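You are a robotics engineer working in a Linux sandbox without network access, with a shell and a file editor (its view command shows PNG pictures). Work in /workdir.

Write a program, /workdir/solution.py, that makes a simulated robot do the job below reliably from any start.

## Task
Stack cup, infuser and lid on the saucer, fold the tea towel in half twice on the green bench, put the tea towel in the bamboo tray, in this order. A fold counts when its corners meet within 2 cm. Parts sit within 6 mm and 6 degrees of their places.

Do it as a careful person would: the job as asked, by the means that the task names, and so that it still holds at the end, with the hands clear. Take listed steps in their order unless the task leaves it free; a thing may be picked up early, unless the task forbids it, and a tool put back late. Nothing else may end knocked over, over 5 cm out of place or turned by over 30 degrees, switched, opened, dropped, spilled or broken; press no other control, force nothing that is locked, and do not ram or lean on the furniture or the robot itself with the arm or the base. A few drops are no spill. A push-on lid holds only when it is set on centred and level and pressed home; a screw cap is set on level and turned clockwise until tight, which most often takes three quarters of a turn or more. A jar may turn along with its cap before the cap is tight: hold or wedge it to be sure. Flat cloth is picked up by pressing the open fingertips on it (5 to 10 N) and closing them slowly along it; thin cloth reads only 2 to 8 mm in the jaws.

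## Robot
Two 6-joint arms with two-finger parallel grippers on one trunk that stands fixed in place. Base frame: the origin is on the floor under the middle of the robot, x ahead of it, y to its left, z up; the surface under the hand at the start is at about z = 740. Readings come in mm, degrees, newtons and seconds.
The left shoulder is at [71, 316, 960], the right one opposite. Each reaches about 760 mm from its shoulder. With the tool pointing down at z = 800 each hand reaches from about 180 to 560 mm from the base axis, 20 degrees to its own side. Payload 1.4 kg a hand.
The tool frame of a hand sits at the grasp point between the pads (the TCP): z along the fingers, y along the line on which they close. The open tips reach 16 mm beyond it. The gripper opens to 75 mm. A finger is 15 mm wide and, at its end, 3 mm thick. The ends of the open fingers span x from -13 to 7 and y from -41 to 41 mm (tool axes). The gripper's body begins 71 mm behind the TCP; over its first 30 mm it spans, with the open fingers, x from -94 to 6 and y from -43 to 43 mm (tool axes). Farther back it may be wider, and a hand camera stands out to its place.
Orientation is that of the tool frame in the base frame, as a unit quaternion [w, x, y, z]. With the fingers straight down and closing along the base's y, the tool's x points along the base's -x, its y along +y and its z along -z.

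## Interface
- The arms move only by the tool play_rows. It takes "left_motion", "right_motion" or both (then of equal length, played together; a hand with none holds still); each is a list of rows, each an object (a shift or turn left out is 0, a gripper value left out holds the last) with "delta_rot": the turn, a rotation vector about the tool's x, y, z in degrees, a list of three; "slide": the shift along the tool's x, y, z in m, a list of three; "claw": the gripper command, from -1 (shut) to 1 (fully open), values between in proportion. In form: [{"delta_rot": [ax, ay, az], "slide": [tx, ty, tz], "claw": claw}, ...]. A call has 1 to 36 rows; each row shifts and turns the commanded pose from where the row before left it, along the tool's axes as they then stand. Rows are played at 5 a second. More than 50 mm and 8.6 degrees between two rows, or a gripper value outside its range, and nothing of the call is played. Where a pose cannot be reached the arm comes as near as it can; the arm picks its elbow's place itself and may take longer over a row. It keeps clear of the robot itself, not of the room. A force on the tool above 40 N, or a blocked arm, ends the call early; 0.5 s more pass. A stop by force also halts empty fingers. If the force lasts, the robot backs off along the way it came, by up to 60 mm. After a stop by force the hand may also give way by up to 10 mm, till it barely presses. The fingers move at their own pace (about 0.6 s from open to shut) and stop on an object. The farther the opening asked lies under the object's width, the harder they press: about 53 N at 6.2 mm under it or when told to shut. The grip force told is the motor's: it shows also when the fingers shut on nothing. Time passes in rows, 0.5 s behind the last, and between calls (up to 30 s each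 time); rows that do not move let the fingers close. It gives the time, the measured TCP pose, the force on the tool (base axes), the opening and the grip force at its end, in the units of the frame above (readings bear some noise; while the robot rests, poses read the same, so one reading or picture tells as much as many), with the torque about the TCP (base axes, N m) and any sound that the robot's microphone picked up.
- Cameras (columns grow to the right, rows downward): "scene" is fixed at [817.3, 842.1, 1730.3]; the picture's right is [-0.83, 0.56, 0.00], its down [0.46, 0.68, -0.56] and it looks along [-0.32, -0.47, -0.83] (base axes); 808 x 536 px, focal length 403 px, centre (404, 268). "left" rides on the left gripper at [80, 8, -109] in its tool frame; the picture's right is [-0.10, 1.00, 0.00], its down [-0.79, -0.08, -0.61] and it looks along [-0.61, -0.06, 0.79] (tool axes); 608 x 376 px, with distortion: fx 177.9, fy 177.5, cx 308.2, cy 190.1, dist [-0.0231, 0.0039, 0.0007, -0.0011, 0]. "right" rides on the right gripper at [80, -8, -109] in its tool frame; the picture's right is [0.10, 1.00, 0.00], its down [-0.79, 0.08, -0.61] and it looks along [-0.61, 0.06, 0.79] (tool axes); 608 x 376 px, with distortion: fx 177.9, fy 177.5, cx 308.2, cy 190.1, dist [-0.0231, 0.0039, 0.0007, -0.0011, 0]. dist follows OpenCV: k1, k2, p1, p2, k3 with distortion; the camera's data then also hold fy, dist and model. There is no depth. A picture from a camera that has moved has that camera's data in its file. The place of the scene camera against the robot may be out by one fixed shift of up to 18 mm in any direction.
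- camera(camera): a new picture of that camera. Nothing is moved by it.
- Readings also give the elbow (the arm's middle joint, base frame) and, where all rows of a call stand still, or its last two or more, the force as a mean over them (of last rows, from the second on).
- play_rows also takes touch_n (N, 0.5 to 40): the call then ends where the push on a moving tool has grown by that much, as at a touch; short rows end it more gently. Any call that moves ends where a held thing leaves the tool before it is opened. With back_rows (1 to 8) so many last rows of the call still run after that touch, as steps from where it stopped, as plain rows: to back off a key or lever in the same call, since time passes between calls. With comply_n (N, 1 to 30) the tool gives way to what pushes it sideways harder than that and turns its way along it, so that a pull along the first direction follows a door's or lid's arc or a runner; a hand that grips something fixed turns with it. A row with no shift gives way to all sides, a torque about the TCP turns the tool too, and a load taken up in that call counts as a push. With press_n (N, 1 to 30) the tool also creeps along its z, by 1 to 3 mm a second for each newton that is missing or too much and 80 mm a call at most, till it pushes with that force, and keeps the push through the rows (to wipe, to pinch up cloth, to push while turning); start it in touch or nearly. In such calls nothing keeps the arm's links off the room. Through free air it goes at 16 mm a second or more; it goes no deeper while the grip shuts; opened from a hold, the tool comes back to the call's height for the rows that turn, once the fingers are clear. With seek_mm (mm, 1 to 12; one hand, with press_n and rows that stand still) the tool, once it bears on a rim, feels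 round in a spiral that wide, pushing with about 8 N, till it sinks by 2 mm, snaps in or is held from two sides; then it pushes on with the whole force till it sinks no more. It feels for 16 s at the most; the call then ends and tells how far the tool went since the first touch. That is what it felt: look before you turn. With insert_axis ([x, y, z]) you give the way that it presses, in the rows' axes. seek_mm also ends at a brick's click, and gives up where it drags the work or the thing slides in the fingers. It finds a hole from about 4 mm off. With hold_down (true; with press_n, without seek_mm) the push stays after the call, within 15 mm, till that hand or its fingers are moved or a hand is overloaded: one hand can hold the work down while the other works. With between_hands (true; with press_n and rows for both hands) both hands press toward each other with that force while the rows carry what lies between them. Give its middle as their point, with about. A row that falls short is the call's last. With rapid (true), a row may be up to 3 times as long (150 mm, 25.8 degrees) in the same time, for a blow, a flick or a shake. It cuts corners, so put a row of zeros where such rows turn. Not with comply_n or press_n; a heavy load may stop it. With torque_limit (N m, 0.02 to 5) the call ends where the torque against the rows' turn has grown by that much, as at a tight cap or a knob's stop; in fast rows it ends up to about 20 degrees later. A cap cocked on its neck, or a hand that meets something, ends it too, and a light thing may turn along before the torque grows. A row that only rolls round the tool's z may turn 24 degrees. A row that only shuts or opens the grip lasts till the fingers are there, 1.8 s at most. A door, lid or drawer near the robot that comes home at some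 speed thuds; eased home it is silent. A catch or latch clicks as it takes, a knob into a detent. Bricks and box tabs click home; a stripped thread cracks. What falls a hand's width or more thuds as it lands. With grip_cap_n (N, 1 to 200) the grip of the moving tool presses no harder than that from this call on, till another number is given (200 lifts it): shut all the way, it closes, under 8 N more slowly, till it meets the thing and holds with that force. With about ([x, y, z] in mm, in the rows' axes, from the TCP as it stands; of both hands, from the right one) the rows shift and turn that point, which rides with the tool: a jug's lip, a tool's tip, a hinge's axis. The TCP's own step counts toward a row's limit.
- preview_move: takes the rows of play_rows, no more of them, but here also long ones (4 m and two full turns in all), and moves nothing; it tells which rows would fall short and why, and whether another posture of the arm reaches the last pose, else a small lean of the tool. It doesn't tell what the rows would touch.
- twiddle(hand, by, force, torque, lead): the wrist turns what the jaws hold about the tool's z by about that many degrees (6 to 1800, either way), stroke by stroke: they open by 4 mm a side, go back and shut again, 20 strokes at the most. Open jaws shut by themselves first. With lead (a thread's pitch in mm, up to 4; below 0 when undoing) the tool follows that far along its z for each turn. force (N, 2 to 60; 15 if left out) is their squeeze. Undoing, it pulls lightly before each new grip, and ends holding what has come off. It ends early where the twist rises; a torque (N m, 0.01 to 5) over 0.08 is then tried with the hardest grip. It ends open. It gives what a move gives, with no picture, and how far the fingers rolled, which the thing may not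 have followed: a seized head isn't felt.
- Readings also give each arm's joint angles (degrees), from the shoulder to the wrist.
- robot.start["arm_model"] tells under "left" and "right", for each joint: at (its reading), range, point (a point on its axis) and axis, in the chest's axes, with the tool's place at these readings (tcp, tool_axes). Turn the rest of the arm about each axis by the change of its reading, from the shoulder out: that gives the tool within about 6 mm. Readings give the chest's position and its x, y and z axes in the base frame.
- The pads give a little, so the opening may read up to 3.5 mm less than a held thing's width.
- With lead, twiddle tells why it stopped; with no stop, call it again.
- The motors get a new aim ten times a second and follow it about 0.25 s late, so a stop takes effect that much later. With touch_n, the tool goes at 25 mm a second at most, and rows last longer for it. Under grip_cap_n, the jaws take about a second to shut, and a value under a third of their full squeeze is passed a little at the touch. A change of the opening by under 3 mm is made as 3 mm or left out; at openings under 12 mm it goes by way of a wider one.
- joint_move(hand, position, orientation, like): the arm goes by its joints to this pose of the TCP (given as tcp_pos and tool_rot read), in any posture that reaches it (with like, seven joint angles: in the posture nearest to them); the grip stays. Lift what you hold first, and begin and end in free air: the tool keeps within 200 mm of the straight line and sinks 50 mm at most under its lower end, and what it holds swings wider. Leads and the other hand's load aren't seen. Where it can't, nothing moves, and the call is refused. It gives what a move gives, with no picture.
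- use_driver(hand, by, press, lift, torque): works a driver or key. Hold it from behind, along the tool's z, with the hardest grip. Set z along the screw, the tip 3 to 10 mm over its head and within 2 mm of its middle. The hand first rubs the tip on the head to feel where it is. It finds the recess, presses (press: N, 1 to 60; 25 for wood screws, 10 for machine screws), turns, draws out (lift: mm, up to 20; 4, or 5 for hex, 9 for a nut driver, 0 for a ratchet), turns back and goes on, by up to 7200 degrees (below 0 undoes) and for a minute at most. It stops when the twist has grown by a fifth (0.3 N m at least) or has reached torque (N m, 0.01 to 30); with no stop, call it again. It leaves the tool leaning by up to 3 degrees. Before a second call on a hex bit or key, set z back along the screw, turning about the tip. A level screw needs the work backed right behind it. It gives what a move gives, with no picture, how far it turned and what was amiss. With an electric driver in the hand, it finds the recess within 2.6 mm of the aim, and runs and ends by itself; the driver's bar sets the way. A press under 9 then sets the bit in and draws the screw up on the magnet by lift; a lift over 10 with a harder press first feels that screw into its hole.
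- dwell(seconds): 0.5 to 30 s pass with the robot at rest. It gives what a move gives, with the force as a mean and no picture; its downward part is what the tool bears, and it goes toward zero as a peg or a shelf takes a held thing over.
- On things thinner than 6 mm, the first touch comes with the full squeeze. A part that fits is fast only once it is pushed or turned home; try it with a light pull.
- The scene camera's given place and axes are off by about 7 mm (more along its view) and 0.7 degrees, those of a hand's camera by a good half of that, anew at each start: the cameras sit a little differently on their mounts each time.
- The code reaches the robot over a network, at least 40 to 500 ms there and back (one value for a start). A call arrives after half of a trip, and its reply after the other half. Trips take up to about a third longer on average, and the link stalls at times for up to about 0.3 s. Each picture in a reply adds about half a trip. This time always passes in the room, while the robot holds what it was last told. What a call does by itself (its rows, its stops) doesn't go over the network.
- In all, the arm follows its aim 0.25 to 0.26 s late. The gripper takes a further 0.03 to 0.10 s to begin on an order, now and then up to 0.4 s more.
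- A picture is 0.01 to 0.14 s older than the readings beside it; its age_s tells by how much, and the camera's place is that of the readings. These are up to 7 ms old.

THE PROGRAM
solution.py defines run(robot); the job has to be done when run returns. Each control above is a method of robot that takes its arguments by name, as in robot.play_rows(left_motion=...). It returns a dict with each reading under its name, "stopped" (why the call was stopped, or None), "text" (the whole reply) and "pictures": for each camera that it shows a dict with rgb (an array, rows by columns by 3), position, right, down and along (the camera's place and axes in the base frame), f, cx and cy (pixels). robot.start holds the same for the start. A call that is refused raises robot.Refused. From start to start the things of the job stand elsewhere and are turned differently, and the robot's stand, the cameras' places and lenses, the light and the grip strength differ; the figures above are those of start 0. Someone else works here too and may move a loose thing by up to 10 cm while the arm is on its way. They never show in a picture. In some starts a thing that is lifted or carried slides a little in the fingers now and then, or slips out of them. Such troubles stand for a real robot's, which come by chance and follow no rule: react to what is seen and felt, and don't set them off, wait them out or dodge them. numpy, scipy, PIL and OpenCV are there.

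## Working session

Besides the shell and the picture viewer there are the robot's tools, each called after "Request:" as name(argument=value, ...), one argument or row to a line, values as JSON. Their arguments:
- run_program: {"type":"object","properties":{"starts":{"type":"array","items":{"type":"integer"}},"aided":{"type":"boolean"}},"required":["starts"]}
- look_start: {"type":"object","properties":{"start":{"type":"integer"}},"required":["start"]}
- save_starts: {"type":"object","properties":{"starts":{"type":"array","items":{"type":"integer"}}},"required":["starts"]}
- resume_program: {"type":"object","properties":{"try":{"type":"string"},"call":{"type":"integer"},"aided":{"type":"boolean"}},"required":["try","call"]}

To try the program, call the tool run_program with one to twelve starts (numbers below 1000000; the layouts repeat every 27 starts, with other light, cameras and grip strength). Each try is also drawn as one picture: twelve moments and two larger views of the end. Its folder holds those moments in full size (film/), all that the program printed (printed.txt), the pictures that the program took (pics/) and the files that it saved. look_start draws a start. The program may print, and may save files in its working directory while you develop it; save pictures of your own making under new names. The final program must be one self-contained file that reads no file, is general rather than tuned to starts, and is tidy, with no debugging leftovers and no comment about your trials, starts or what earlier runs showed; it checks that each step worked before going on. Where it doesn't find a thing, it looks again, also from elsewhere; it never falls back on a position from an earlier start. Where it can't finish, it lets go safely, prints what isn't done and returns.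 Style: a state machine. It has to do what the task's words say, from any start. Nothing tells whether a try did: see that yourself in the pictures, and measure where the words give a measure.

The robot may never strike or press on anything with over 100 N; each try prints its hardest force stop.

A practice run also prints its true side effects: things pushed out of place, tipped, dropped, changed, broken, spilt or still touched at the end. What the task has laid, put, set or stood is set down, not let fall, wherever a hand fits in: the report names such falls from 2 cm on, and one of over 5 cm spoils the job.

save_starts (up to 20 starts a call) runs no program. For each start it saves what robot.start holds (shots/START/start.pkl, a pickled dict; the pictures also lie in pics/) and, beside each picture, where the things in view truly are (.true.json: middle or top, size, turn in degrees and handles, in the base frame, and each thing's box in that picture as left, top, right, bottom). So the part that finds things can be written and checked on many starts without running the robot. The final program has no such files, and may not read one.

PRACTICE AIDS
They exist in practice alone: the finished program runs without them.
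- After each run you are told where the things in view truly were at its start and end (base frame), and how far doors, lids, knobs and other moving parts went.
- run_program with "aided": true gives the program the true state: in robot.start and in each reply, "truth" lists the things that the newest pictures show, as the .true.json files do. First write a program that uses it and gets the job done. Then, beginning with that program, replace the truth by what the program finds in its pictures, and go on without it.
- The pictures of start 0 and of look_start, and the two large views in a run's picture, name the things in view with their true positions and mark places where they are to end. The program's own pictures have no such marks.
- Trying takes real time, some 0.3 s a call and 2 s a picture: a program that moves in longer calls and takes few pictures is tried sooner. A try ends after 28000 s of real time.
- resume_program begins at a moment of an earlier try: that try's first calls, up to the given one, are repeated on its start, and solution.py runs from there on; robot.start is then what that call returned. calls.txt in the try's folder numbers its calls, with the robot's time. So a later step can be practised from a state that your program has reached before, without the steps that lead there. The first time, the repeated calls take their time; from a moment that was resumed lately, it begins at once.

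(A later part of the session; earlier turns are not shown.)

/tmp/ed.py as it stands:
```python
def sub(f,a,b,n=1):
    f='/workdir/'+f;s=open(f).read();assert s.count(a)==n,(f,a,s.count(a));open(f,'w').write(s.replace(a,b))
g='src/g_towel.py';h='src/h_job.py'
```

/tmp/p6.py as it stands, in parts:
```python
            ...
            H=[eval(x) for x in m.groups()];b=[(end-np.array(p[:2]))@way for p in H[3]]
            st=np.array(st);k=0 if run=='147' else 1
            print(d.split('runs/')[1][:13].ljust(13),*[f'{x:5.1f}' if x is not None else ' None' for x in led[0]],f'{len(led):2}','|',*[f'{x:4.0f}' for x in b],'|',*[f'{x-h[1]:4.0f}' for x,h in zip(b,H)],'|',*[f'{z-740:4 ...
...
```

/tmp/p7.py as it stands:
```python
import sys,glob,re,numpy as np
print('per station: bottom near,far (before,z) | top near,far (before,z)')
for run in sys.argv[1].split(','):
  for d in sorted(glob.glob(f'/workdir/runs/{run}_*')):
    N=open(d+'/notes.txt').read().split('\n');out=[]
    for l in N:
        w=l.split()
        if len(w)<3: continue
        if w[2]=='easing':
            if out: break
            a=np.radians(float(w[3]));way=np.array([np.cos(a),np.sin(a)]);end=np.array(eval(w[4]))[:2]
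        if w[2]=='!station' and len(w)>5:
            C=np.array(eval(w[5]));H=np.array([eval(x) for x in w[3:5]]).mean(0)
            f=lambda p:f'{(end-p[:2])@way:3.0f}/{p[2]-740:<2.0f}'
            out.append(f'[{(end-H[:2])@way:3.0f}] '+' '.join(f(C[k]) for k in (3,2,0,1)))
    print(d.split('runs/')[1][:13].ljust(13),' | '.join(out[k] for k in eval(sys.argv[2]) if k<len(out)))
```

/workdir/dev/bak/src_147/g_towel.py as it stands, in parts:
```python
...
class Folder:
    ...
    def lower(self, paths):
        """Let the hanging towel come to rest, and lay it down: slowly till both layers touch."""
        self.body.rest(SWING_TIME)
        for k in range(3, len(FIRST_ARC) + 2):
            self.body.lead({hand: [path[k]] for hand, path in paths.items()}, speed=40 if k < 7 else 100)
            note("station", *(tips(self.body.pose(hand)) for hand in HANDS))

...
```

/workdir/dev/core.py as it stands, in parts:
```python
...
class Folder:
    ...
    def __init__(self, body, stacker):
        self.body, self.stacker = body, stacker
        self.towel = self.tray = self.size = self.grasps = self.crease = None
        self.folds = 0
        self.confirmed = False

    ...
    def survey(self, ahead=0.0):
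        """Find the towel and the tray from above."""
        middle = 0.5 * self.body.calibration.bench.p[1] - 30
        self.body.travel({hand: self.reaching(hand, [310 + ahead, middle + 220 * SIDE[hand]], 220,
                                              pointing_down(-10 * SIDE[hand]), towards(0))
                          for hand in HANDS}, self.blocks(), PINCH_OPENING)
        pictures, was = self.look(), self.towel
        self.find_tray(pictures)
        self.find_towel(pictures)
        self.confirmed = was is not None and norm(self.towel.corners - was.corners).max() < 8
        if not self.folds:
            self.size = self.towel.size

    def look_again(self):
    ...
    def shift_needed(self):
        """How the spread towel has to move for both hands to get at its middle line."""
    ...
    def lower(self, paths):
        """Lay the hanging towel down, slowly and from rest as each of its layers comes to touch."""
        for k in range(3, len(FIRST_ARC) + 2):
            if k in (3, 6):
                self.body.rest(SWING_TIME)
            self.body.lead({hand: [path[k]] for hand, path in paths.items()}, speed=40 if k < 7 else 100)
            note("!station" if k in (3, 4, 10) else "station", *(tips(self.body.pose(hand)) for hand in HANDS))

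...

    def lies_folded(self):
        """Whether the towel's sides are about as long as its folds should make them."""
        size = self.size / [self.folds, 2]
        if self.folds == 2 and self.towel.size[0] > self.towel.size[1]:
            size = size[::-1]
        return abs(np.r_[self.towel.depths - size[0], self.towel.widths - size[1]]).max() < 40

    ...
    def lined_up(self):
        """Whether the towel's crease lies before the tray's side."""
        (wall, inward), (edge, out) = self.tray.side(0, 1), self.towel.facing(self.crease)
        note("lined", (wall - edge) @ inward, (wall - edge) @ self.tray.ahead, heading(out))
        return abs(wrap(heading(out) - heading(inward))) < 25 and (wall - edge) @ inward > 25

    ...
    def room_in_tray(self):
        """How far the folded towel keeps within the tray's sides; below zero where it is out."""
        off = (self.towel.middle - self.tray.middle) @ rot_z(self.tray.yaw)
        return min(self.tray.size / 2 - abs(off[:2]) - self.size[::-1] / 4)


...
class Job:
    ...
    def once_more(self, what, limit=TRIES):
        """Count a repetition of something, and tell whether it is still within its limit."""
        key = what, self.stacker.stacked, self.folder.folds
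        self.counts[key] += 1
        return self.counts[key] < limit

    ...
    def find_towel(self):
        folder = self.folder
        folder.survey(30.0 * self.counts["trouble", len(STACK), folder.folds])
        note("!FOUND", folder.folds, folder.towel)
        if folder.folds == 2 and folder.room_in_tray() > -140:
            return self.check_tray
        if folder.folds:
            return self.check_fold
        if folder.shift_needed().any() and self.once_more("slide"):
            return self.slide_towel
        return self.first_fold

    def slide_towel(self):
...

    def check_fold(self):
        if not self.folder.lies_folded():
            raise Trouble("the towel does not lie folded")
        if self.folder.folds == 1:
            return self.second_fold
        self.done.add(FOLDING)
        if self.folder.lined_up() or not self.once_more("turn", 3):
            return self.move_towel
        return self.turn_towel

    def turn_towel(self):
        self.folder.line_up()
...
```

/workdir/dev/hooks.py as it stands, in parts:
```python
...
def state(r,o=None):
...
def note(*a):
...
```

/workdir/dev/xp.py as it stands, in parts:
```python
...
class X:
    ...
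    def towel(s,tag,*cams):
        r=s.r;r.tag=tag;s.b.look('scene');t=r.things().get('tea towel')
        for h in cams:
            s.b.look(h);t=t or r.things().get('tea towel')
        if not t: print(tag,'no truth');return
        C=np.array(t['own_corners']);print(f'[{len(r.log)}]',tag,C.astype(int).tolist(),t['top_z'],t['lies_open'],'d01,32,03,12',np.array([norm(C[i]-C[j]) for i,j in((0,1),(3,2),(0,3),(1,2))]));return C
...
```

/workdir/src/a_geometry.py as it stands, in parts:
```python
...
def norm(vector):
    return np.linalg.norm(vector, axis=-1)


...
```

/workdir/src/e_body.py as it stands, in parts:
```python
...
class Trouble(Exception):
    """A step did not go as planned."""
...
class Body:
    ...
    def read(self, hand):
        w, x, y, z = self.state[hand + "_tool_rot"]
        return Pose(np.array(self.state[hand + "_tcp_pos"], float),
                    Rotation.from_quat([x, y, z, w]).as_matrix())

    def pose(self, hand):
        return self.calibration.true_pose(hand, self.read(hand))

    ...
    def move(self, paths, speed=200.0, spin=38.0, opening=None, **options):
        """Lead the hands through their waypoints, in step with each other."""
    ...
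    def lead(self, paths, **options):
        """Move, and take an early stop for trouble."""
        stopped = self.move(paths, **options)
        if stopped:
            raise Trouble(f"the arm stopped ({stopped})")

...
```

```bash
cd /workdir; sed -i "s/k=0 if run=='147' else 1/k=1 if run=='145' else 0/" /tmp/p6.py; python3 /tmp/p6.py 148; python3 /tmp/p7.py 148 "(0,1,2)"; cut -c1-250 runs/148_start132/notes.txt | head -50
```

```text
st   led0(l,r)  n | bottom edge before end (near,far) | top edge | heights L: 1 2 3 4  R: 1 2 3 4 | o | pressed z
148_start111    1.2   3.9 11 |  204  204 |  197  195 |  229  218  225  190    230  219  220  195 |   3.9   1.4   3.7   2.4   2.1   1.9 43.91 b  170  221
148_start120   -2.1  -2.9 10 |  207  204 |  199  197 |  227  220  222  194    232  220  218  195 |   3.8  -1.8   1.8   2.5   2.5   2.0 41.71 b  169  221
148_start121   -2.8  -2.6 10 |  205  206 |  200  196 |  228  219  222  191    232  218  219  195 |   2.5   0.8   1.9   2.7   2.3   2.1 43.05 b  170  221
148_start125   -2.7  -3.4  9 |  210  205 |  202  196 |  227  218  223  191    230  217  218  195 |   2.8   2.1   3.3   2.2   2.0   2.3 40.55 b  170  220
148_start126   -2.9  -2.9 10 |  207  205 |  202  194 |  230  217  224  192    232  216  220  196 |   2.6  -3.0   3.3   2.6   2.0   2.0 39.24 b  171  219
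148_start181   -2.4  -1.7  9 |  208  206 |  201  198 |  231  217  223  190    229  218  218  194 |   1.5  -1.9   3.7   3.4   2.3   2.3 39.1 b  169  221
148_start188    0.7   2.1 11 |  207  203 |  197  195 |  228  219  222  192    231  220  219  195 |   7.3  -7.3   2.8   2.5   1.9   2.2 37.38 b  170  219
148_start84     2.0   2.6  9 |  211  206 |  203  199 |  227  217  224  191    232  218  219  196 |   5.8  -2.8   3.1   4.1   2.0   2.0 43.07 b  170  220
148_start87     1.4   2.2 10 |  206  204 |  199  196 |  228  220  220  191    231  219  219  194 |  -0.8   1.8   4.3   2.2   2.4   1.9 40.87 b  170  221
148_start88    -2.9  -2.7 10 |  211  207 |  202  200 |  228  218  223  192    231  219  220  194 |   5.6  -9.2   3.1   2.2   2.0   2.0 40.35 b  169  222
148_start99     1.0  -2.7 10 |  208  201 |  198  189 |  231  214  225  190    233  217  220  195 |   4.3  -2.9   2.7   2.8   2.2   2.2 39.06 b  170  219
per station: bottom near,far (before,z) | top near,far (before,z)
148_start111  [204] 200/1  199/1  200/29 209/28 | [170] 201/1  200/1  175/19 177/18 | [ 30] 205/1  204/1  209/2  204/3 
148_start120  [203] 204/1  200/1  204/27 210/32 | [169] 205/1  196/1  181/21 176/19 | [ 30] 209/1  204/1  218/1  211/1 
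148_start121  [204] 203/1  204/1  198/30 206/30 | [170] 203/1  205/1  179/21 181/16 | [ 32] 207/1  207/1  221/1  218/1 
148_start125  [206] 207/1  205/1  206/29 213/29 | [170] 209/1  205/1  183/21 181/16 | [ 28] 211/1  208/1  221/1  215/1 
148_start126  [204] 209/1  193/1  206/34 205/30 | [171] 208/1  196/1  182/18 174/14 | [ 30] 209/1  205/1  222/1  212/1 
148_start132  
148_start181  [204] 213/1  203/1  213/32 200/26 | [169] 206/1  204/1  180/17 181/16 | [ 30] 210/1  208/1  219/1  212/2 
148_start188  [205] 209/1  203/1  208/29 207/29 | [170] 210/1  198/1  184/20 176/18 | [ 32] 208/1  203/1  212/3  208/1 
148_start84   [206] 209/1  197/1  202/28 209/29 | [170] 210/1  200/1  184/19 176/15 | [ 29] 212/1  206/1  215/3  212/2 
148_start87   [203] 201/1  197/1  199/27 215/30 | [170] 203/1  197/1  178/19 176/18 | [ 29] 207/1  204/1  211/2  202/3 
148_start88   [205] 208/1  202/1  209/30 205/29 | [169] 207/1  200/1  182/20 177/16 | [ 31] 212/1  207/1  227/1  217/1 
148_start99   [204] 208/1  196/1  208/33 201/32 | [170] 205/1  198/1  177/16 176/17 | [ 30] 209/1  204/1  215/2  215/1 
[4 2] state find_towel
[9 4] tray [445,-473] yaw -0.5 d[295,298] w[222,224]
[9 4] towel [448,-90] yaw -0.3 d[308,308] w[460,456] || err [[2,-4],[-2,3],[-1,1],[4,2]] top 752.0
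[9 4] !FOUND 0 [448,-90] yaw -0.3 d[308,308] w[460,456] || [[291,-316,741],[602,-321,741],[605,137,741],[291,138,743]] top 752.0
[10 4] state first_fold
[15 8] towel [448,-91] yaw -0.5 d[307,308] w[461,460] || err [[2,-4],[-2,-2],[-1,1],[5,3]] top 752.0
[21 14] pressed [-0.9,0.1,3.7] [5.9,0.7,3.1]
[25 22] PINCHED [2.2,2.2] [5.9,-1.6] 42.61 [454,-92] yaw 1.0 d[315,316] w[419,418] || err [[0,-1],[0,1],[1,0],[2,1]] top 757.0
[25 22] way -15 0 0 0
[26 22] way -21 0 0 0
[27 22] way -15 0 0 25
[28 22] way -15 0 25 0
[29 22] way -27 0 0 0
[30 22] easing 62.00 [497.5,40.0,0.0] {'left': 0, 'right': 0} [-9.2,0.1,0.1,0.1,0.1,0.1,0.1,0.1,0.1,0.1,0.1] [-11.5,-3.3,0.1,0.1,0.1,0.1,0.1,0.1,-3.3,-6.7,-10.0]
[35 34] state find_towel
[40 36] tray [444,-473] yaw -0.5 d[298,296] w[222,223]
[40 36] towel [385,-175] yaw -26.7 d[312,329] w[107,93] || HALF [-1,-45,-9] [-3,-36,0] yaw -26.3 at [[254,-81,741],[534,-224,741]] top 780.0
[40 36] !FOUND 0 [385,-175] yaw -26.7 d[312,329] w[107,93] || HALF [-1,-45,-9] [-3,-36,0] yaw -26.3 at [[254,-81,741],[534,-224,741]] top 780.0
[41 36] state slide_towel
[41 36] slide [60.2,84.9,0.0] 45
[46 40] towel [386,-175] yaw -27.8 d[323,332] w[108,82] || HALF [-1,-45,-9] [-3,-36,0] yaw -26.2 at [[255,-81,741],[534,-224,741]] top 780.0
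[51 46] pressed [24.4,10.2,8.6] [-2.5,-5.7,4.6]
[53 50] state find_towel
[58 53] tray [444,-472] yaw -0.5 d[295,297] w[221,223]
[58 53] towel [451,-127] yaw -12.0 d[306,317] w[130,85] || HALF [-4,-69,0] [-12,-32,0] yaw -11.3 at [[307,-70,741],[607,-149,741]] top 789.0
[58 53] !FOUND 0 [451,-127] yaw -12.0 d[306,317] w[130,85] || HALF [-4,-69,0] [-12,-32,0] yaw -11.3 at [[307,-70,741],[607,-149,741]] top 789.0
[59 53] state first_fold
[64 56] towel [453,-126] yaw -13.4 d[299,323] w[123,96] || HALF [-4,-69,0] [-12,-32,0] yaw -11.3 at [[307,-70,741],[607,-149,741]] top 789.0
[70 63] pressed [0.6,0.4,8.0] [3.7,2.0,6.6]
[74 74] PINCHED [3.5,6.8] [23.3,-57.9] 9.34 [453,-130] yaw -8.1 d[317,315] w[122,78] || HALF [-1,-60,0] [-13,-34,0] yaw -8.0 at [[303,-85,741],[613,-142,741]] top 767.0
[77 79] state find_towel
[82 81] tray [444,-473] yaw -0.5 d[299,298] w[222,222]
[82 81] towel [454,-124] yaw -7.8 d[308,320] w[120,96] || HALF [-2,-55,0] [-12,-47,0] yaw -9.4 at [[306,-73,741],[615,-128,741]] top 770.0
[82 81] !FOUND 0 [454,-124] yaw -7.8 d[308,320] w[120,96] || HALF [-2,-55,0] [-12,-47,0] yaw -9.4 at [[306,-73,741],[615,-128,741]] top 770.0
[83 81] state first_fold
[88 84] towel [459,-118] yaw -7.5 d[319,315] w[118,95] || HALF [-2,-55,0] [-12,-47,0] yaw -9.4 at [[306,-73,741],[615,-128,741]] top 770.0
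[93 90] pressed [1.0,0.3,8.8] [3.3,2.3,7.8]
[97 98] PINCHED [4.5,2.5] [-12.7,-39.7] 1.36 [459,-125] yaw -7.0 d[320,316] w[119,92] || HALF [-4,-54,0] [-12,-45,0] yaw -6.9 at [[307,-81,741],[621,-124,741]] top 765.0
[100 112] state find_towel
[105 114] tray [444,-471] yaw -0.3 d[300,300] w[222,222]
[105 114] towel [459,-117] yaw -5.8 d[314,319] w[120,103] || HALF [-3,-56,0] [-8,-59,0] yaw -7.1 at [[309,-70,741],[621,-107,741]] top 770.0
[105 114] !FOUND 0 [459,-117] yaw -5.8 d[314,319] w[120,103] || HALF [-3,-56,0] [-8,-59,0] yaw -7.1 at [[309,-70,741],[621,-107,741]] top 770.0
[106 114] state first_fold
[111 117] towel [464,-113] yaw -6.5 d[324,313] w[116,101] || HALF [-3,-56,0] [-8,-59,0] yaw -7.1 at [[309,-70,741],[621,-107,741]] top 770.0
[117 124] pressed [1.5,0.7,8.2] [3.9,0.2,7.8]
```

```bash
cd /workdir; sed -n 24,37p runs/148_start132/calls.txt | cut -c1-300; cat dev/rec.py | head -50; python3 - <<'E'
import pickle
d=pickle.load(open('/workdir/runs/148_start132/data.pkl','rb'))
print(d.keys())
for k in (25,26,27,28,29,30,31):
    e=d['log'][k];print(k,[ (type(x).__name__) for x in e] if isinstance(e,(list,tuple)) else e.keys())
E
```

```text
24 22.3 s camera
25 22.4 s camera
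26 22.6 s preview_move
27 22.8 s preview_move
28 22.9 s preview_move
29 23.0 s preview_move
30 23.1 s preview_move
31 26.5 s play_rows
32 29.9 s play_rows
33 31.7 s play_rows
34 32.6 s play_rows
35 33.9 s play_rows
36 34.0 s preview_move
37 36.0 s play_rows
"""Recorder proxy for experiments."""
import pickle,time,numpy as np
class Rec:
    def __init__(s,robot):
        s.r=robot;s.start=robot.start;s.Refused=robot.Refused;s.log=[];s.pics=[];s.last=robot.start;s.tag='';s.truth=robot.start.get('truth');s.t0=time.time();s.body=None;s.states={};s.cap=1e9
    def __getattr__(s,name):
        f=getattr(s.r,name)
        def g(**k):
            if s.last['t']>s.cap: raise TimeoutError('CAP')
            r=f(**k)
            if 'truth' in r: s.truth=r['truth']
            if 't' in r: s.last=r
            s.log.append((name,k,{a:b for a,b in r.items() if a!='pictures'},s.tag))
            if name=='camera':
                c=k['camera'];p=dict(r['pictures'][c]);p.update(cam=c,tag=s.tag,call=len(s.log),truth=r.get('truth'),state={a:b for a,b in s.last.items() if a not in('pictures','truth')})
                if s.body is not None: p['x']=s.body.calibration.x.copy();p['P']=s.body.calibration.P.copy();p['chroma']=dict(s.body.chroma)
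                s.pics.append(p)
            return r
        return g
    def things(s):
        t=s.truth;t=t['things'] if isinstance(t,dict) and 'things' in t else t
        return {x['name']:x for x in t}
    def show(s,tag,*hands):
        r=s.last;o=f"[{len(s.log)}] {tag} t={r['t']} real={time.time()-s.t0:.0f}"
        for h in hands: o+=f" | {h[0]} {s.body.pose(h).p.round(1)} F={r[h+'_wrist_force']} w={r[h+'_width']} g={r[h+'_grasp_force']}"
        print(o,r['stopped'] or '')
    def save(s): pickle.dump(s.states,open('states.pkl','wb'));pickle.dump({'log':s.log,'pics':s.pics,'start':s.start},open('data.pkl','wb'))
dict_keys(['log', 'pics', 'start'])
25 ['str', 'dict', 'dict', 'str']
26 ['str', 'dict', 'dict', 'str']
27 ['str', 'dict', 'dict', 'str']
28 ['str', 'dict', 'dict', 'str']
29 ['str', 'dict', 'dict', 'str']
30 ['str', 'dict', 'dict', 'str']
31 ['str', 'dict', 'dict', 'str']
```

```bash
cd /workdir; python3 - <<'E'
import pickle,glob,re
d=pickle.load(open('/workdir/runs/148_start132/data.pkl','rb'))
for k in (25,26,27,28,29,30,31):
    e=d['log'][k];print(k+1,e[0],{a:len(b) for a,b in e[1].items()},e[2]['text'][:700 if k<30 else 1500].replace('\n',' / '),'\n')
# all occurrences in recent runs
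for f in sorted(glob.glob('/workdir/runs/14[4-8]_*/data.pkl')):
    d=pickle.load(open(f,'rb'))
    for k,e in enumerate(d['log']):
        if e[0]=='play_rows' and ('out of reach' in e[2]['text'] or e[2].get('stopped')): print(f[14:27],k+1,e[3],e[2].get('stopped'),e[2]['text'][:200].replace('\n',' / '))
E
```

```text
26 preview_move {'left_motion': 11, 'right_motion': 11} left hand would fall short: row 2, 3, 4 (row 2: the arm would meet the other arm; short by 71.0 mm and 6.0 degrees; another posture of the arm reaches the last pose) / right hand would fall short: row 3 (row 3: the arm would meet the other arm; short by 97.0 mm and 3.0 degrees; another posture of the arm reaches the last pose) 

27 preview_move {'left_motion': 11, 'right_motion': 11} left hand would fall short: row 3, 6 (row 3: the arm would meet the other arm; short by 65.0 mm and 0.0 degrees; another posture of the arm reaches the last pose) / right hand would fall short: row 4, 5 (row 4: the arm would meet the other arm; short by 12.0 mm and 0.0 degrees; another posture of the arm reaches the last pose) 

28 preview_move {'left_motion': 11, 'right_motion': 11} left hand would fall short: row 2, 3, 4, 6, 7 (row 2: the arm would meet the other arm; short by 71.0 mm and 6.0 degrees; another posture of the arm reaches the last pose) / right hand would fall short: row 4, 5, 6 (row 4: the arm would meet the other arm; short by 21.0 mm and 0.0 degrees; another posture of the arm reaches the last pose) 

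29 preview_move {'left_motion': 11, 'right_motion': 11} left hand would fall short: row 2, 3, 4 (row 2: the arm would meet the other arm; short by 71.0 mm and 6.0 degrees; another posture of the arm reaches the last pose) / right hand would fall short: row 3 (row 3: the arm would meet the other arm; short by 93.0 mm and 3.0 degrees; another posture of the arm reaches the last pose) 

30 preview_move {'left_motion': 11, 'right_motion': 11} every row is in reach 

31 play_rows {'left_motion': 14, 'right_motion': 14} t: 26.5 / left_tcp_pos: [263.4, -117.3, 1009.3] / left_tool_rot: [0.213, 0.224, 0.948, -0.08] / left_wrist_force: [-1.9, 4.4, -3.0] / left_moment: [-0.07, 0.0, 0.0] / left_width: 2.2 / left_grasp_force: 14.2 / left_joint angles: [65.7, 31.5, 0.0, 58.3, 67.4, 103.5, 36.3] / left_elbow: [125.0, 156.0, 1185.1] / left hand out of reach, approached as far as the arm can: row 14 (row 14: the arm would meet the other arm; short by 4.0 mm and 0.0 degrees) / right_tcp_pos: [493.4, -219.6, 995.7] / right_tool_rot: [0.208, 0.216, 0.951, -0.079] / right_wrist_force: [4.5, 0.4, 1.4] / right_moment: [0.06, -0.04, 0.0] / right_width: 2.2 / right_grasp_force: 8.9 / right_joint angles: [14.2, 29.8, 0.0, 63.6, 68.6, 108.7, 36.8] / right_elbow: [206.0, -263.1, 1189.0] / left joints allow a turn about the tool's z of: [0.0, -80.0] / right joints allow a turn about the tool's z of: [80.0, 0.0] / chest position: [0.0, 0.0, 960.0] / chest axes: [[1.0, 0.0, 0.0], [0.0, 1.0, 0.0], [0.0, 0.0, 1.0]] 

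32 play_rows {'left_motion': 14, 'right_motion': 14} t: 29.9 / left_tcp_pos: [264.5, -116.3, 805.6] / left_tool_rot: [0.214, 0.22, 0.949, -0.079] / left_wrist_force: [-0.8, 1.9, 0.6] / left_moment: [0.05, -0.04, 0.01] / left_width: 2.2 / left_grasp_force: 14.5 / left_joint angles: [65.5, 38.3, 0.0, 95.2, 23.8, 103.6, 36.6] / left_elbow: [136.1, 133.0, 1167.0] / left hand out of reach, approached as far as the arm can: row 14 (row 14: the arm would meet the robot's body; short by 7.0 mm and 0.0 degrees) / right_tcp_pos: [490.0, -225.4, 782.5] / right_tool_rot: [0.206, 0.215, 0.951, -0.081] / right_wrist_force: [-2.0, -0.5, 0.7] / right_moment: [-0.03, 0.07, 0.02] / right_width: 2.2 / right_grasp_force: 8.0 / right_joint angles: [13.6, 39.4, 0.0, 98.7, 24.0, 108.7, 36.2] / right_elbow: [242.1, -256.1, 1164.0] / left joints allow a turn about the tool's z of: [80.0, -80.0] / right joints allow a turn about the tool's z of: [80.0, -160.0] / chest position: [0.0, 0.0, 960.0] / chest axes: [[1.0, 0.0, 0.0], [0.0, 1.0, 0.0], [0.0, 0.0, 1.0]] 

144_start162/ 156 pressed None t: 184.3 / left_tcp_pos: [350.4, -52.5, 795.2] / left_tool_rot: [0.158, 0.319, 0.93, -0.089] / left_wrist_force: [-0.5, -0.2, -1.1] / left_moment: [-0.01, -0.03, -0.01] / left_width: 11.9 / left_grasp_force: 0.1 / 
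144_start166/ 113 corner stopped in row 3 (right hand): the held thing left the tool; the commanded pose is now the measured one t: 132.4 / left_tcp_pos: [461.1, -55.7, 763.1] / left_tool_rot: [0.12, 0.813, 0.532, -0.201] / left_wrist_force: [3.2, -2.7, 4.6] / left_moment: [0.05, 0.02, 0.01] / left_width: 9.5 / left_grasp_force: 2.2 / left_j
144_start185/ 139 pressed None t: 182.6 / left_tcp_pos: [403.4, -178.9, 801.6] / left_tool_rot: [0.243, 0.35, 0.897, -0.117] / left_wrist_force: [0.4, 0.3, -1.6] / left_moment: [0.04, -0.01, -0.01] / left_width: 12.3 / left_grasp_force: 0.1 / le
146_start58/d 26 carry stopped in row 7 (left hand): the held thing left the tool; the commanded pose is now the measured one t: 20.0 / left_tcp_pos: [380.0, 126.1, 847.8] / left_tool_rot: [0.012, 0.186, 0.982, -0.038] / left_wrist_force: [-0.4, 1.4, 0.1] / left_moment: [0.0, -0.01, 0.0] / left_width: 0.0 / left_grasp_force: 43.9 / left_j
146_start58/d 256 corner stopped in row 3 (right hand): the held thing left the tool; the commanded pose is now the measured one t: 200.6 / left_tcp_pos: [461.7, -38.5, 763.6] / left_tool_rot: [0.136, 0.794, 0.536, -0.253] / left_wrist_force: [-3.0, 1.2, 1.2] / left_moment: [0.0, 0.06, 0.0] / left_width: 10.4 / left_grasp_force: 0.3 / left_j
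146_start64/d 223 pressed None t: 272.7 / left_tcp_pos: [351.9, -104.0, 788.5] / left_tool_rot: [0.162, 0.315, 0.932, -0.077] / left_wrist_force: [2.7, -3.8, -1.7] / left_moment: [0.01, -0.02, -0.03] / left_width: 12.2 / left_grasp_force: 0.0 / 
146_start69/d 222 corner stopped in row 3 (left hand): the held thing left the tool; the commanded pose is now the measured one t: 191.1 / left_tcp_pos: [463.1, 36.5, 761.8] / left_tool_rot: [0.132, 0.855, 0.476, -0.161] / left_wrist_force: [3.4, -0.7, 3.6] / left_moment: [0.05, 0.07, 0.0] / left_width: 9.6 / left_grasp_force: 1.3 / left_jo
146_start72/d 211 corner stopped in row 3 (right hand): the held thing left the tool; the commanded pose is now the measured one t: 259.8 / left_tcp_pos: [465.2, 29.2, 759.6] / left_tool_rot: [0.138, 0.817, 0.536, -0.162] / left_wrist_force: [0.0, 1.6, 3.1] / left_moment: [-0.05, -0.04, 0.02] / left_width: 10.4 / left_grasp_force: 0.0 / left
146_start78/d 26 carry stopped in row 7 (left hand): the held thing left the tool; the commanded pose is now the measured one t: 27.8 / left_tcp_pos: [449.7, 277.0, 853.0] / left_tool_rot: [0.037, 0.054, 0.998, -0.015] / left_wrist_force: [0.5, -0.3, 0.1] / left_moment: [0.0, 0.02, 0.02] / left_width: 0.0 / left_grasp_force: 39.1 / left_j
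146_start78/d 54 held stopped in row 6 (left hand): the force on the tool changed by as much as was asked; the commanded pose now lies on the row's line, as far along as the tool got t: 54.5 / left_tcp_pos: [467.1, 271.3, 832.9] / left_tool_rot: [0.04, 0.063, 0.997, -0.012] / left_wrist_force: [-2.4, 0.4, -0.5] / left_moment: [0.03, 0.01, -0.01] / left_width: 3.5 / left_grasp_force: 56.9 / left
146_start78/d 58 held None t: 60.4 / left_tcp_pos: [477.2, 316.3, 987.1] / left_tool_rot: [0.062, 0.06, 0.996, -0.011] / left_wrist_force: [-0.9, 0.5, -0.8] / left_moment: [-0.01, -0.23, -0.01] / left_width: 19.8 / left_grasp_force: 0.0 / le
146_start78/d 324 pressed None t: 309.8 / left_tcp_pos: [346.2, -211.5, 784.4] / left_tool_rot: [0.233, 0.317, 0.91, -0.133] / left_wrist_force: [-1.9, 3.5, -0.7] / left_moment: [0.02, 0.0, 0.04] / left_width: 12.2 / left_grasp_force: 0.0 / left
146_start78/d 325 pressed None t: 310.6 / left_tcp_pos: [345.3, -208.1, 790.1] / left_tool_rot: [0.231, 0.317, 0.91, -0.134] / left_wrist_force: [-0.4, -0.6, -0.2] / left_moment: [0.01, -0.03, 0.01] / left_width: 12.2 / left_grasp_force: 0.1 / l
147_start81/d 111 corner stopped in row 3 (left hand): the held thing left the tool; the commanded pose is now the measured one t: 118.5 / left_tcp_pos: [463.9, 92.7, 761.0] / left_tool_rot: [0.142, 0.763, 0.606, -0.178] / left_wrist_force: [-0.5, -0.1, 3.2] / left_moment: [0.02, -0.01, -0.01] / left_width: 10.2 / left_grasp_force: 1.7 / le
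147_start84/d 107 EMPTY stopped in row 1 (right hand): the held thing left the tool; the commanded pose is now the measured one t: 128.1 / left_tcp_pos: [451.1, 53.0, 759.5] / left_tool_rot: [0.129, 0.78, 0.589, -0.167] / left_wrist_force: [0.3, 0.0, 3.0] / left_moment: [-0.01, 0.04, -0.02] / left_width: 2.7 / left_grasp_force: 15.3 / left_
148_start132/ 31 easing None t: 26.5 / left_tcp_pos: [263.4, -117.3, 1009.3] / left_tool_rot: [0.213, 0.224, 0.948, -0.08] / left_wrist_force: [-1.9, 4.4, -3.0] / left_moment: [-0.07, 0.0, 0.0] / left_width: 2.2 / left_grasp_force: 14.2 / left
148_start132/ 32 easing None t: 29.9 / left_tcp_pos: [264.5, -116.3, 805.6] / left_tool_rot: [0.214, 0.22, 0.949, -0.079] / left_wrist_force: [-0.8, 1.9, 0.6] / left_moment: [0.05, -0.04, 0.01] / left_width: 2.2 / left_grasp_force: 14.5 / left
148_start132/ 49 towel None t: 43.1 / left_tcp_pos: [511.3, -201.9, 780.4] / left_tool_rot: [0.389, 0.344, 0.839, -0.166] / left_wrist_force: [14.9, 16.9, 8.1] / left_moment: [-2.33, 1.09, -0.5] / left_width: 46.2 / left_grasp_force: 0.1 / le
148_start132/ 50 towel stopped in row 2 (left hand): the arm was blocked (hand on the other arm); the commanded pose is now the measured one t: 44.0 / left_tcp_pos: [520.0, -192.6, 780.1] / left_tool_rot: [0.395, 0.324, 0.847, -0.146] / left_wrist_force: [6.8, 0.6, 1.2] / left_moment: [-0.44, 0.39, -0.03] / left_width: 47.8 / left_grasp_force: 0.1 / lef
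```

```bash
cd /workdir; python3 - <<'E'
exec(open('/tmp/ed.py').read())
e='src/e_body.py'
sub(e,'''        """Move, and take an early stop for trouble."""
        stopped = self.move(paths, **options)
        if stopped:
''','''        """Move, and take it for trouble if the arms are stopped or fall far short."""
        stopped = self.move(paths, **options)
        short = max(norm(self.pose(hand).p - path[-1].p) for hand, path in paths.items())
        if self.state["stopped"] or stopped and short > 25:
''')
sub(g,'''        if not self.folds:
            self.size = self.towel.size
''','''        if not self.folds and self.towel.size.prod() > self.size.prod():
            self.size = self.towel.size
''')
sub(g,'''        self.towel = self.tray = self.size = self.grasps = self.crease = None
''','''        self.towel = self.tray = self.grasps = self.crease = None
        self.size = np.zeros(2)
''')
sub(g,'''        size = self.size / [self.folds, 2]
''','''        size = self.size / ((1, 1), (1, 2), (2, 2))[self.folds]
''')
sub(g,'- size[1]]).max() < 40','- size[1]]).max() < 55')
sub(h,'''        if folder.folds:
            return self.check_fold
        if folder.shift_needed().any() and self.once_more("slide"):
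            return self.slide_towel
        return self.first_fold
''','''        return self.check_towel

    def check_towel(self):
        folder = self.folder
        if not folder.lies_neatly():
            raise Trouble("the towel does not lie neatly")
        if folder.folds == 0:
            misplaced = folder.shift_needed().any() and self.once_more("slide")
            return self.slide_towel if misplaced else self.first_fold
        if folder.folds == 1:
            return self.second_fold
        self.done.add(FOLDING)
        askew = not folder.lined_up() and self.once_more("turn", 3)
        return self.turn_towel if askew else self.move_towel
''')
sub(h,'''    def check_fold(self):
        if not self.folder.lies_folded():
            raise Trouble("the towel does not lie folded")
        if self.folder.folds == 1:
            return self.second_fold
        self.done.add(FOLDING)
        if self.folder.lined_up() or not self.once_more("turn", 3):
            return self.move_towel
        return self.turn_towel

''','')
sub(h,'''        if folder.folds == 2 and folder.room_in_tray() > -140:
            return self.check_tray
        return self.check_towel
''','''        at_tray = folder.folds == 2 and folder.room_in_tray() > -140
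        return self.check_tray if at_tray else self.check_towel
''')
sub(g,'def lies_folded(self):','def lies_neatly(self):')
sub(g,'note("!station" if k in (3, 4, 10) else "station",','note("station",')
E
cat src/a_geometry.py src/c_parts.py
```

```text
"""Stack a tea set on its saucer, fold a tea towel twice and lay it in the tray.

All lengths are in mm and all angles in degrees. The arms' readings are off by some degrees,
so every picture also refines a model of those errors against the edges of the bench, and all
planning is done in the corrected frame.
"""
from collections import Counter, namedtuple
from itertools import product

import cv2
import numpy as np
from scipy.ndimage import gaussian_filter1d, uniform_filter1d
from scipy.spatial.transform import Rotation

HANDS = ("left", "right")
UP = np.array([0.0, 0.0, 1.0])
BENCH_Z = 740.0
BENCH_HALF = np.array([350.0, 600.0])


# ---------------------------------------------------------------------------- geometry

def rot_x(angle):
    c, s = np.cos(np.radians(angle)), np.sin(np.radians(angle))
    return np.array([[1, 0, 0], [0, c, -s], [0, s, c]])


def rot_y(angle):
    c, s = np.cos(np.radians(angle)), np.sin(np.radians(angle))
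    return np.array([[c, 0, s], [0, 1, 0], [-s, 0, c]])


def rot_z(angle):
    c, s = np.cos(np.radians(angle)), np.sin(np.radians(angle))
    return np.array([[c, -s, 0], [s, c, 0], [0, 0, 1]])


def turn(vector):
    """Rotation matrix of a rotation vector."""
    return cv2.Rodrigues(np.radians(np.asarray(vector, float)))[0]


def turn_of(matrix):
    """Rotation vector of a rotation matrix."""
    return Rotation.from_matrix(matrix).as_rotvec(degrees=True)


def norm(vector):
    return np.linalg.norm(vector, axis=-1)


def unit(vector):
    vector = np.asarray(vector, float)
    return vector / (norm(vector)[..., None] + 1e-12)


def heading(vector):
    return np.degrees(np.arctan2(vector[1], vector[0]))


def towards(angle):
    return rot_z(angle)[:, 0]


def wrap(angle):
    return (angle + 180) % 360 - 180


def at(point, height):
    """The point that lies a given height over the bench at this place."""
    return np.array([point[0], point[1], BENCH_Z + height])


def pointing_down(yaw, tilt=0.0):
    """Tool axes with the fingers down, swung forward by tilt."""
    return rot_z(yaw) @ rot_y(180 - tilt)


class Pose(namedtuple("Pose", "p R")):
    def __matmul__(self, other):
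        return Pose(self.p + self.R @ other.p, self.R @ other.R)

    def inverse(self):
        return Pose(-self.R.T @ self.p, self.R.T)

    def apply(self, points):
        return np.asarray(points, float) @ self.R.T + self.p

    def shifted(self, shift):
        return Pose(self.p + shift, self.R)

    def nudged(self, twist):
        return Pose(self.p + twist[:3], turn(twist[3:6]) @ self.R)

    def twist_to(self, other):
        return np.r_[other.p - self.p, turn_of(other.R @ self.R.T)]


def jacobian(function, x, step=1e-3):
    value = function(x)
    columns = [(function(x + step * e) - value) / step for e in np.eye(len(x))]
    return value, np.array(columns).T


def robust_fit(residuals, start, mean, prior, scale, rounds=4):
    """Minimise Cauchy-weighted residuals under a Gaussian prior (given as information).

    Returns the optimum and the information that the residuals add there."""
    x = np.array(start, float)
    r, J = jacobian(residuals, x)
    for _ in range(rounds):
        weight = 1 / (1 + (r / scale) ** 2) / max(1.0, scale)
        information = J.T @ (J * weight[:, None])
        x = x - np.linalg.solve(information + prior, J.T @ (weight * r) + prior @ (x - mean))
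        r = residuals(x)
    return x, information


# ---------------------------------------------------------------------------- the arms

SIDE = {"left": 1.0, "right": -1.0}
SHOULDER = {hand: np.array([60.0, 300.0 * side, 960.0]) for hand, side in SIDE.items()}
UPPER_ARM, FOREARM, WRIST = 264.0, np.array([-60.0, 0.0, 245.0]), 74.0
TOOL = np.array([44.0, 0.0, 166.3])
JOINT_LOW = np.array([-148.0, -88.0, 2.0, -88.0, 2.0, -118.0])
JOINT_HIGH = np.array([173.0, 118.0, 175.0, 88.0, 178.0, 118.0])
TIP = 16.0
FULL_OPENING = 75.0
CAMERA_MOUNT = {
    hand: Pose(np.array([80.0, 7.9 * side, -109.5]),
               rot_z(-90 + 5.6 * side) @ rot_x(37.76) @ rot_z(179.9))
    for hand, side in SIDE.items()}
FINGER_BALLS = np.array([[-2, 2, 8, 8], [-9, 4, -12, 15], [-18, 10, -36, 22], [-26, 12, -55, 26]])
HAND_BALLS = np.array([[88, 0, -119, 20], [52, 0, -119, 12], [18, 0, -119, 14], [-44, 0, -122, 36],
                       [-20, 18, -84, 30], [-20, -18, -84, 30], [-68, 18, -84, 30],
                       [-68, -18, -84, 30]])
TOOL_BALLS = 2 * len(FINGER_BALLS) + len(HAND_BALLS)


def forward(hand, q):
    """The tool's pose and a point and axis for each joint."""
    sign = -SIDE[hand]
    R = rot_z(sign * q[0])
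    p = SHOULDER[hand]
    points, axes = [p], [sign * UP]
    for link, angle in (([20.0, 0, 0], q[1]), ([0, 0, UPPER_ARM], q[2]), (FOREARM, q[3])):
        p, R = p + R @ link, R @ rot_y(angle)
        points.append(p)
        axes.append(R[:, 1])
    p = p + WRIST * R[:, 2]
    R = R @ rot_x(sign * (q[4] - 90))
    points += [p, p]
    axes += [sign * R[:, 0], sign * R[:, 2]]
    R = R @ rot_z(sign * q[5])
    return Pose(p + R @ TOOL, R), np.array(points), np.array(axes)


def inverse(hand, pose):
    """Joint angles for a tool pose, and by how far the pose lies beyond the arm's length."""
    sign = -SIDE[hand]
    wrist = pose.p - pose.R @ TOOL - SHOULDER[hand]
    azimuth = heading(wrist)
    A = rot_z(-azimuth) @ pose.R
    swing = np.degrees(np.arcsin(np.clip(-A[1, 2], -1, 1)))
    pitch = np.degrees(np.arctan2(A[0, 2], A[2, 2])) % 360
    roll = heading(((rot_y(pitch) @ rot_x(swing)).T @ A)[:, 0])
    out = norm(wrist[:2]) - 20 - WRIST * np.sin(np.radians(pitch))
    rise = wrist[2] - WRIST * np.cos(np.radians(pitch))
    fore, span = norm(FOREARM), np.hypot(out, rise)
    cosine = (span ** 2 - UPPER_ARM ** 2 - fore ** 2) / (2 * UPPER_ARM * fore)
    bend = np.arccos(np.clip(cosine, -1, 1))
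    shoulder = np.degrees(np.arctan2(out, rise)
                          - np.arctan2(fore * np.sin(bend), UPPER_ARM + fore * np.cos(bend)))
    elbow = np.degrees(bend + np.arctan2(-FOREARM[0], FOREARM[2]))
    q = [sign * azimuth, shoulder, elbow, pitch - shoulder - elbow, 90 + sign * swing, sign * roll]
    return np.array(q), span - UPPER_ARM - fore


def in_reach(hand, pose, spare=12.0):
    """Whether the arm can take this pose with some length, and a few degrees, to spare."""
    q, beyond = inverse(hand, pose)
    return beyond < -spare and (q > JOINT_LOW + 6).all() and (q < JOINT_HIGH - 6).all()


def bearing(hand, point):
    return heading(point[:2] - SHOULDER[hand][:2])


def balls(hand, pose, opening):
    """Balls (x, y, z, radius) that cover the fingers, the hand and the arm, in this order."""
    _, points, axes = forward(hand, inverse(hand, pose)[0])
    finger = FINGER_BALLS + [0, opening / 2, 0, 0]
    local = np.vstack([finger, finger * [1, -1, 1, 1], HAND_BALLS])
    steps = np.linspace(0, 1, 5)[:, None]
    arm = np.vstack([points[4] + 70 * SIDE[hand] * axes[4], points[4],
                     points[3] + steps * (points[2] - points[3]),
                     points[2] + steps * (points[1] - points[2])])
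    radii = np.r_[local[:, 3], 38, 40, 45, 45, 50, 60, 60, 60, 45, 42, 42, 45]
    return np.c_[np.vstack([pose.apply(local[:, :3]), arm]), radii]


def gravity_torques(hand, q):
    """What the links' weight asks of the four middle joints, in N m."""
    tool, points, axes = forward(hand, q)
    centres = np.array([*((points[1:4] + points[2:5]) / 2), points[4] + 54 * tool.R[:, 2]])
    weights = 9.81e-3 * np.array([1.24, 0.85, 0.46, 1.1])
    arms = np.array([weights[j:] @ (centres[j:] - points[j + 1]) for j in range(4)])
    return arms[:, 0] * axes[1:5, 1] - arms[:, 1] * axes[1:5, 0]


# ---------------------------------------------------------------------------- the tea set

def rings(*circles, step=1):
    return np.vstack([radius * CIRCLE[::step] + height * UP for radius, height in circles])


def upright(point):
    return Pose(np.array(point, float), np.eye(3))


def slant(pose):
    return np.degrees(np.arccos(np.clip(pose.R[2, 2], -1, 1)))


class Part:
    """A round part. Its pose has the origin in the middle of its foot and z along its axis.

    seat: the height of its foot in the finished stack. entry: how far it goes into the part
    under it. profile: (radius, height) of its outside, from the foot up. patches: (colour, points)
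    that it shows from above, with x leading away from the camera. mouth: the colour and radius
    of its opening."""

    def __init__(self, name, seat, entry, colour, profile, patches, mouth=None):
        self.name, self.seat, self.entry = name, seat, entry
        self.colour, self.mouth = colour, mouth
        self.radius, self.height = np.max(profile, axis=0)
        self.profile = np.array([(0, 0), *profile, (0, self.height)], float)
        self.hull = rings(*profile, step=3)
        around = (self.radius + 9) * CIRCLE[::4]
        around[:, 2] = (around[:, 0] > 0) * max(z for r, z in profile if r > 0.7 * self.radius)
        self.patches = [(colour, 1, points) for colour, points in patches]
        self.patches.append((patches[0][0], 0, around))

    def likeness(self, pictures, places, level):
        """For each place, from 0 to 1, how much the pictures show this part standing there."""
        score = np.ones(len(places))
        for colour, wanted, points in self.patches:
            hits, seen = np.full(len(places), 0.02), np.full(len(places), 0.1)
            for picture in pictures:
                away = unit(places - picture.pose.p[:2])
                axes = np.stack([away, away[:, ::-1] * [-1, 1]], 1)
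                xy = places[:, None] + np.einsum("sk,pkd->psd", points[:, :2], axes)
                z = np.broadcast_to(level + points[:, 2:], xy.shape[:2] + (1,))
                pixels = picture.project(np.concatenate([xy, z], -1))
                clear = sample(picture.clear, pixels)
                match = 1 - abs(wanted - sample(getattr(picture, colour), pixels))
                hits += (clear * match).mean(1)
                seen += clear.mean(1)
            score *= hits / seen
        return score

    def search(self, pictures, places, level=BENCH_Z):
        """The likeliest of some places for the part to stand at, and its likeness there."""
        middles = np.c_[places, np.full(len(places), level + 0.7 * self.height)]
        bare = [sample(picture.green * picture.clear, picture.project(middles))
                for picture in pictures]
        places = places[np.mean(bare, axis=0) <= max(0.6, np.min(bare))]
        score = self.likeness(pictures, places, level)
        return upright([*places[np.argmax(score)], level]), score.max()

    def silhouette(self, eye):
        """The points at which an eye sees the part end, and the outline's ways there."""
        corners, sides = self.profile, np.diff(self.profile, axis=0)
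        out, rise = (sides[:, ::-1] * [1, -1]).T
        level = rise * eye[2] - out * corners[:-1, 0] - rise * corners[:-1, 1]
        facing = (out[:, None] * (CIRCLE @ eye) + level[:, None] > 0).astype(int)
        points, along = [], []
        for (radius, height), sense in zip(corners[1:], np.diff(facing, axis=0)):
            some = np.flatnonzero(sense)[::max(1, round(24 / radius))]
            points.append(radius * CIRCLE[some] + height * UP)
            along.append(sense[some, None] * np.cross(UP, CIRCLE[some]))
        for corner, side, cosine in zip(corners, sides, -level / (out * norm(eye[:2]) + 1e-9)):
            for sense in (1, -1) if abs(cosine) < 1 else ():
                axes = np.array([towards(heading(eye) + sense * np.degrees(np.arccos(cosine))), UP])
                steps = np.arange(1.5, norm(side) - 1, 2.5)[:, None]
                points.append((corner + steps * unit(side)) @ axes)
                along.append(np.tile(sense * unit(side) @ axes, (len(steps), 1)))
        points, along = np.vstack(points), np.vstack(along)
        rays = points + np.arange(1.5, 2 * self.radius, 1.5)[:, None, None] * unit(eye - points)
        solid = np.interp(rays[..., 2], corners[:, 1], corners[:, 0], left=0, right=0)
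        shown = (norm(rays[..., :2]) > solid - 0.3).all(0)
        return points[shown], along[shown]

    def lines(self, pictures, pose):
        """The lines that the part would show: for each its picture, its points, points a little
        farther along, and the map of the colour that lies inside it."""
        seated = abs(pose.p[2] - BENCH_Z - self.seat) < min(8, self.seat / 2)
        for picture in pictures:
            eye = pose.inverse().apply(picture.pose.p)
            lines = [(self.colour, *self.silhouette(eye))]
            if self.mouth and eye[2] > self.height + 10:
                lines.append((self.mouth[0], rings((self.mouth[1], self.height)),
                              np.cross(UP, CIRCLE)))
            for colour, points, along in lines:
                shown = picture.sees(pose.apply(points)) > 0.5
                shown &= points[:, 2] >= seated * self.entry
                if shown.any():
                    yield picture, points[shown], (points + along)[shown], getattr(picture, colour)

    def align(self, pictures, pose, sideways, upward):
        """Shift a pose, by up to so much, to where the part's lines meet the strongest edges."""
        limits = np.array([sideways, sideways, upward])
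        shifts = lattice(limits, 1.5)
        score = np.ones(len(shifts))
        for picture, points, onward, inside in self.lines(pictures, pose):
            normal = picture.across(pose.apply(points), pose.apply(onward))[1]
            pixels = picture.project(pose.apply(points) + shifts[:, None])
            score += picture.edginess(pixels, normal, inside).sum(1)
        return pose.shifted(shifts[np.argmax(score * (1 - 0.04 * norm(shifts / limits) ** 2))])

    def fit(self, pictures, pose, sideways, upward, tilt):
        """Refine a pose, which may be off by about so much, on the part's edges.

        Returns the pose and the share of the lines in view that bears it out."""
        prior = np.diag((np.array([sideways, sideways, upward, tilt, tilt, 0.01]) / 2) ** -2)
        middle = upright(0.7 * self.height * UP)

        def moved(twist):
            return (pose @ middle).nudged(twist) @ middle.inverse()

        def residuals(twist):
            return np.concatenate([
                ((picture.project(moved(twist).apply(points)) - pixels) * normal).sum(1)
                for picture, points, pixels, normal in found])

        twist = pose.twist_to(self.align(pictures, pose, sideways, upward))
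        for reach, scale in ((3, 1.5), (2, 1.0), (2, 0.6)):
            found, seen, guess = [], 0, moved(twist)
            for picture, points, onward, inside in self.lines(pictures, guess):
                rows, *edges = picture.edges(guess.apply(points), guess.apply(onward), reach,
                                             inside, strict=False)
                found.append((picture, points[rows], *edges))
                seen += len(points)
            if sum(len(edges[1]) for edges in found) < 12:
                return pose, 0.0
            twist = robust_fit(residuals, twist, 0, prior, scale)[0]
        return moved(twist), (abs(residuals(twist)) < 1).sum() / seen

    def hide(self, pictures, pose):
        for picture in pictures:
            if (picture.pose.inverse().apply(pose.apply(self.hull))[:, 2] > 10).all():
                picture.hide(pose.apply(self.hull), 1)


SAUCER = Part("saucer", 0.0, 0.0, "teal", [(34, 0), (60, 13), (62.2, 16), (62, 17)],
              [("teal", rings((55, 14), (44, 10), step=4))])
CUP = Part("cup", 5.0, 12.0, "teal", [(31, 0), (34, 7), (36, 35), (36, 72)],
           [("warm", rings((22, 72), (8, 72), step=8)),
            ("teal", np.vstack([34 * CIRCLE[24:49:4] + z * UP for z in (35, 50, 65)]))],
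           ("warm", 32.5))
INFUSER = Part("infuser", 33.0, 44.0, "foreign",
               [(24.4, 0), (26.5, 3), (29.3, 44), (36, 44), (36, 47), (29.3, 47), (29.2, 58)],
               [("grey", rings((31, 46), step=4)), ("grey", rings((16, 58), step=8))],
               ("dark", 26.3))
LID = Part("lid", 84.5, 6.5, "teal",
           [(25, 0), (25, 6.5), (31, 6.5), (31, 9.5), (20, 13), (8.5, 15), (8.5, 29), (5.5, 31)],
           [("teal", rings((25, 8), (13, 12), step=6))])
STACK = (SAUCER, CUP, INFUSER, LID)
HANDLE = np.array([[45, 0, 57], [54, 0, 56], [60, 0, 47], [61, 0, 36], [55, 0, 24], [45, 0, 18]])


def find_handle(pictures, cup):
    """The heading of the cup's handle. The cup's body has to be hidden in the pictures."""
    angles = np.arange(0, 360, 5)
    points = np.array([cup.apply(HANDLE @ rot_z(angle).T) for angle in angles])
    score = sum((picture.sees(points) * (sample(picture.teal, picture.project(points)) - 0.4)).sum(1)
                for picture in pictures)
    return angles[np.argmax(gaussian_filter1d(score, 1.0, mode="wrap"))]
```

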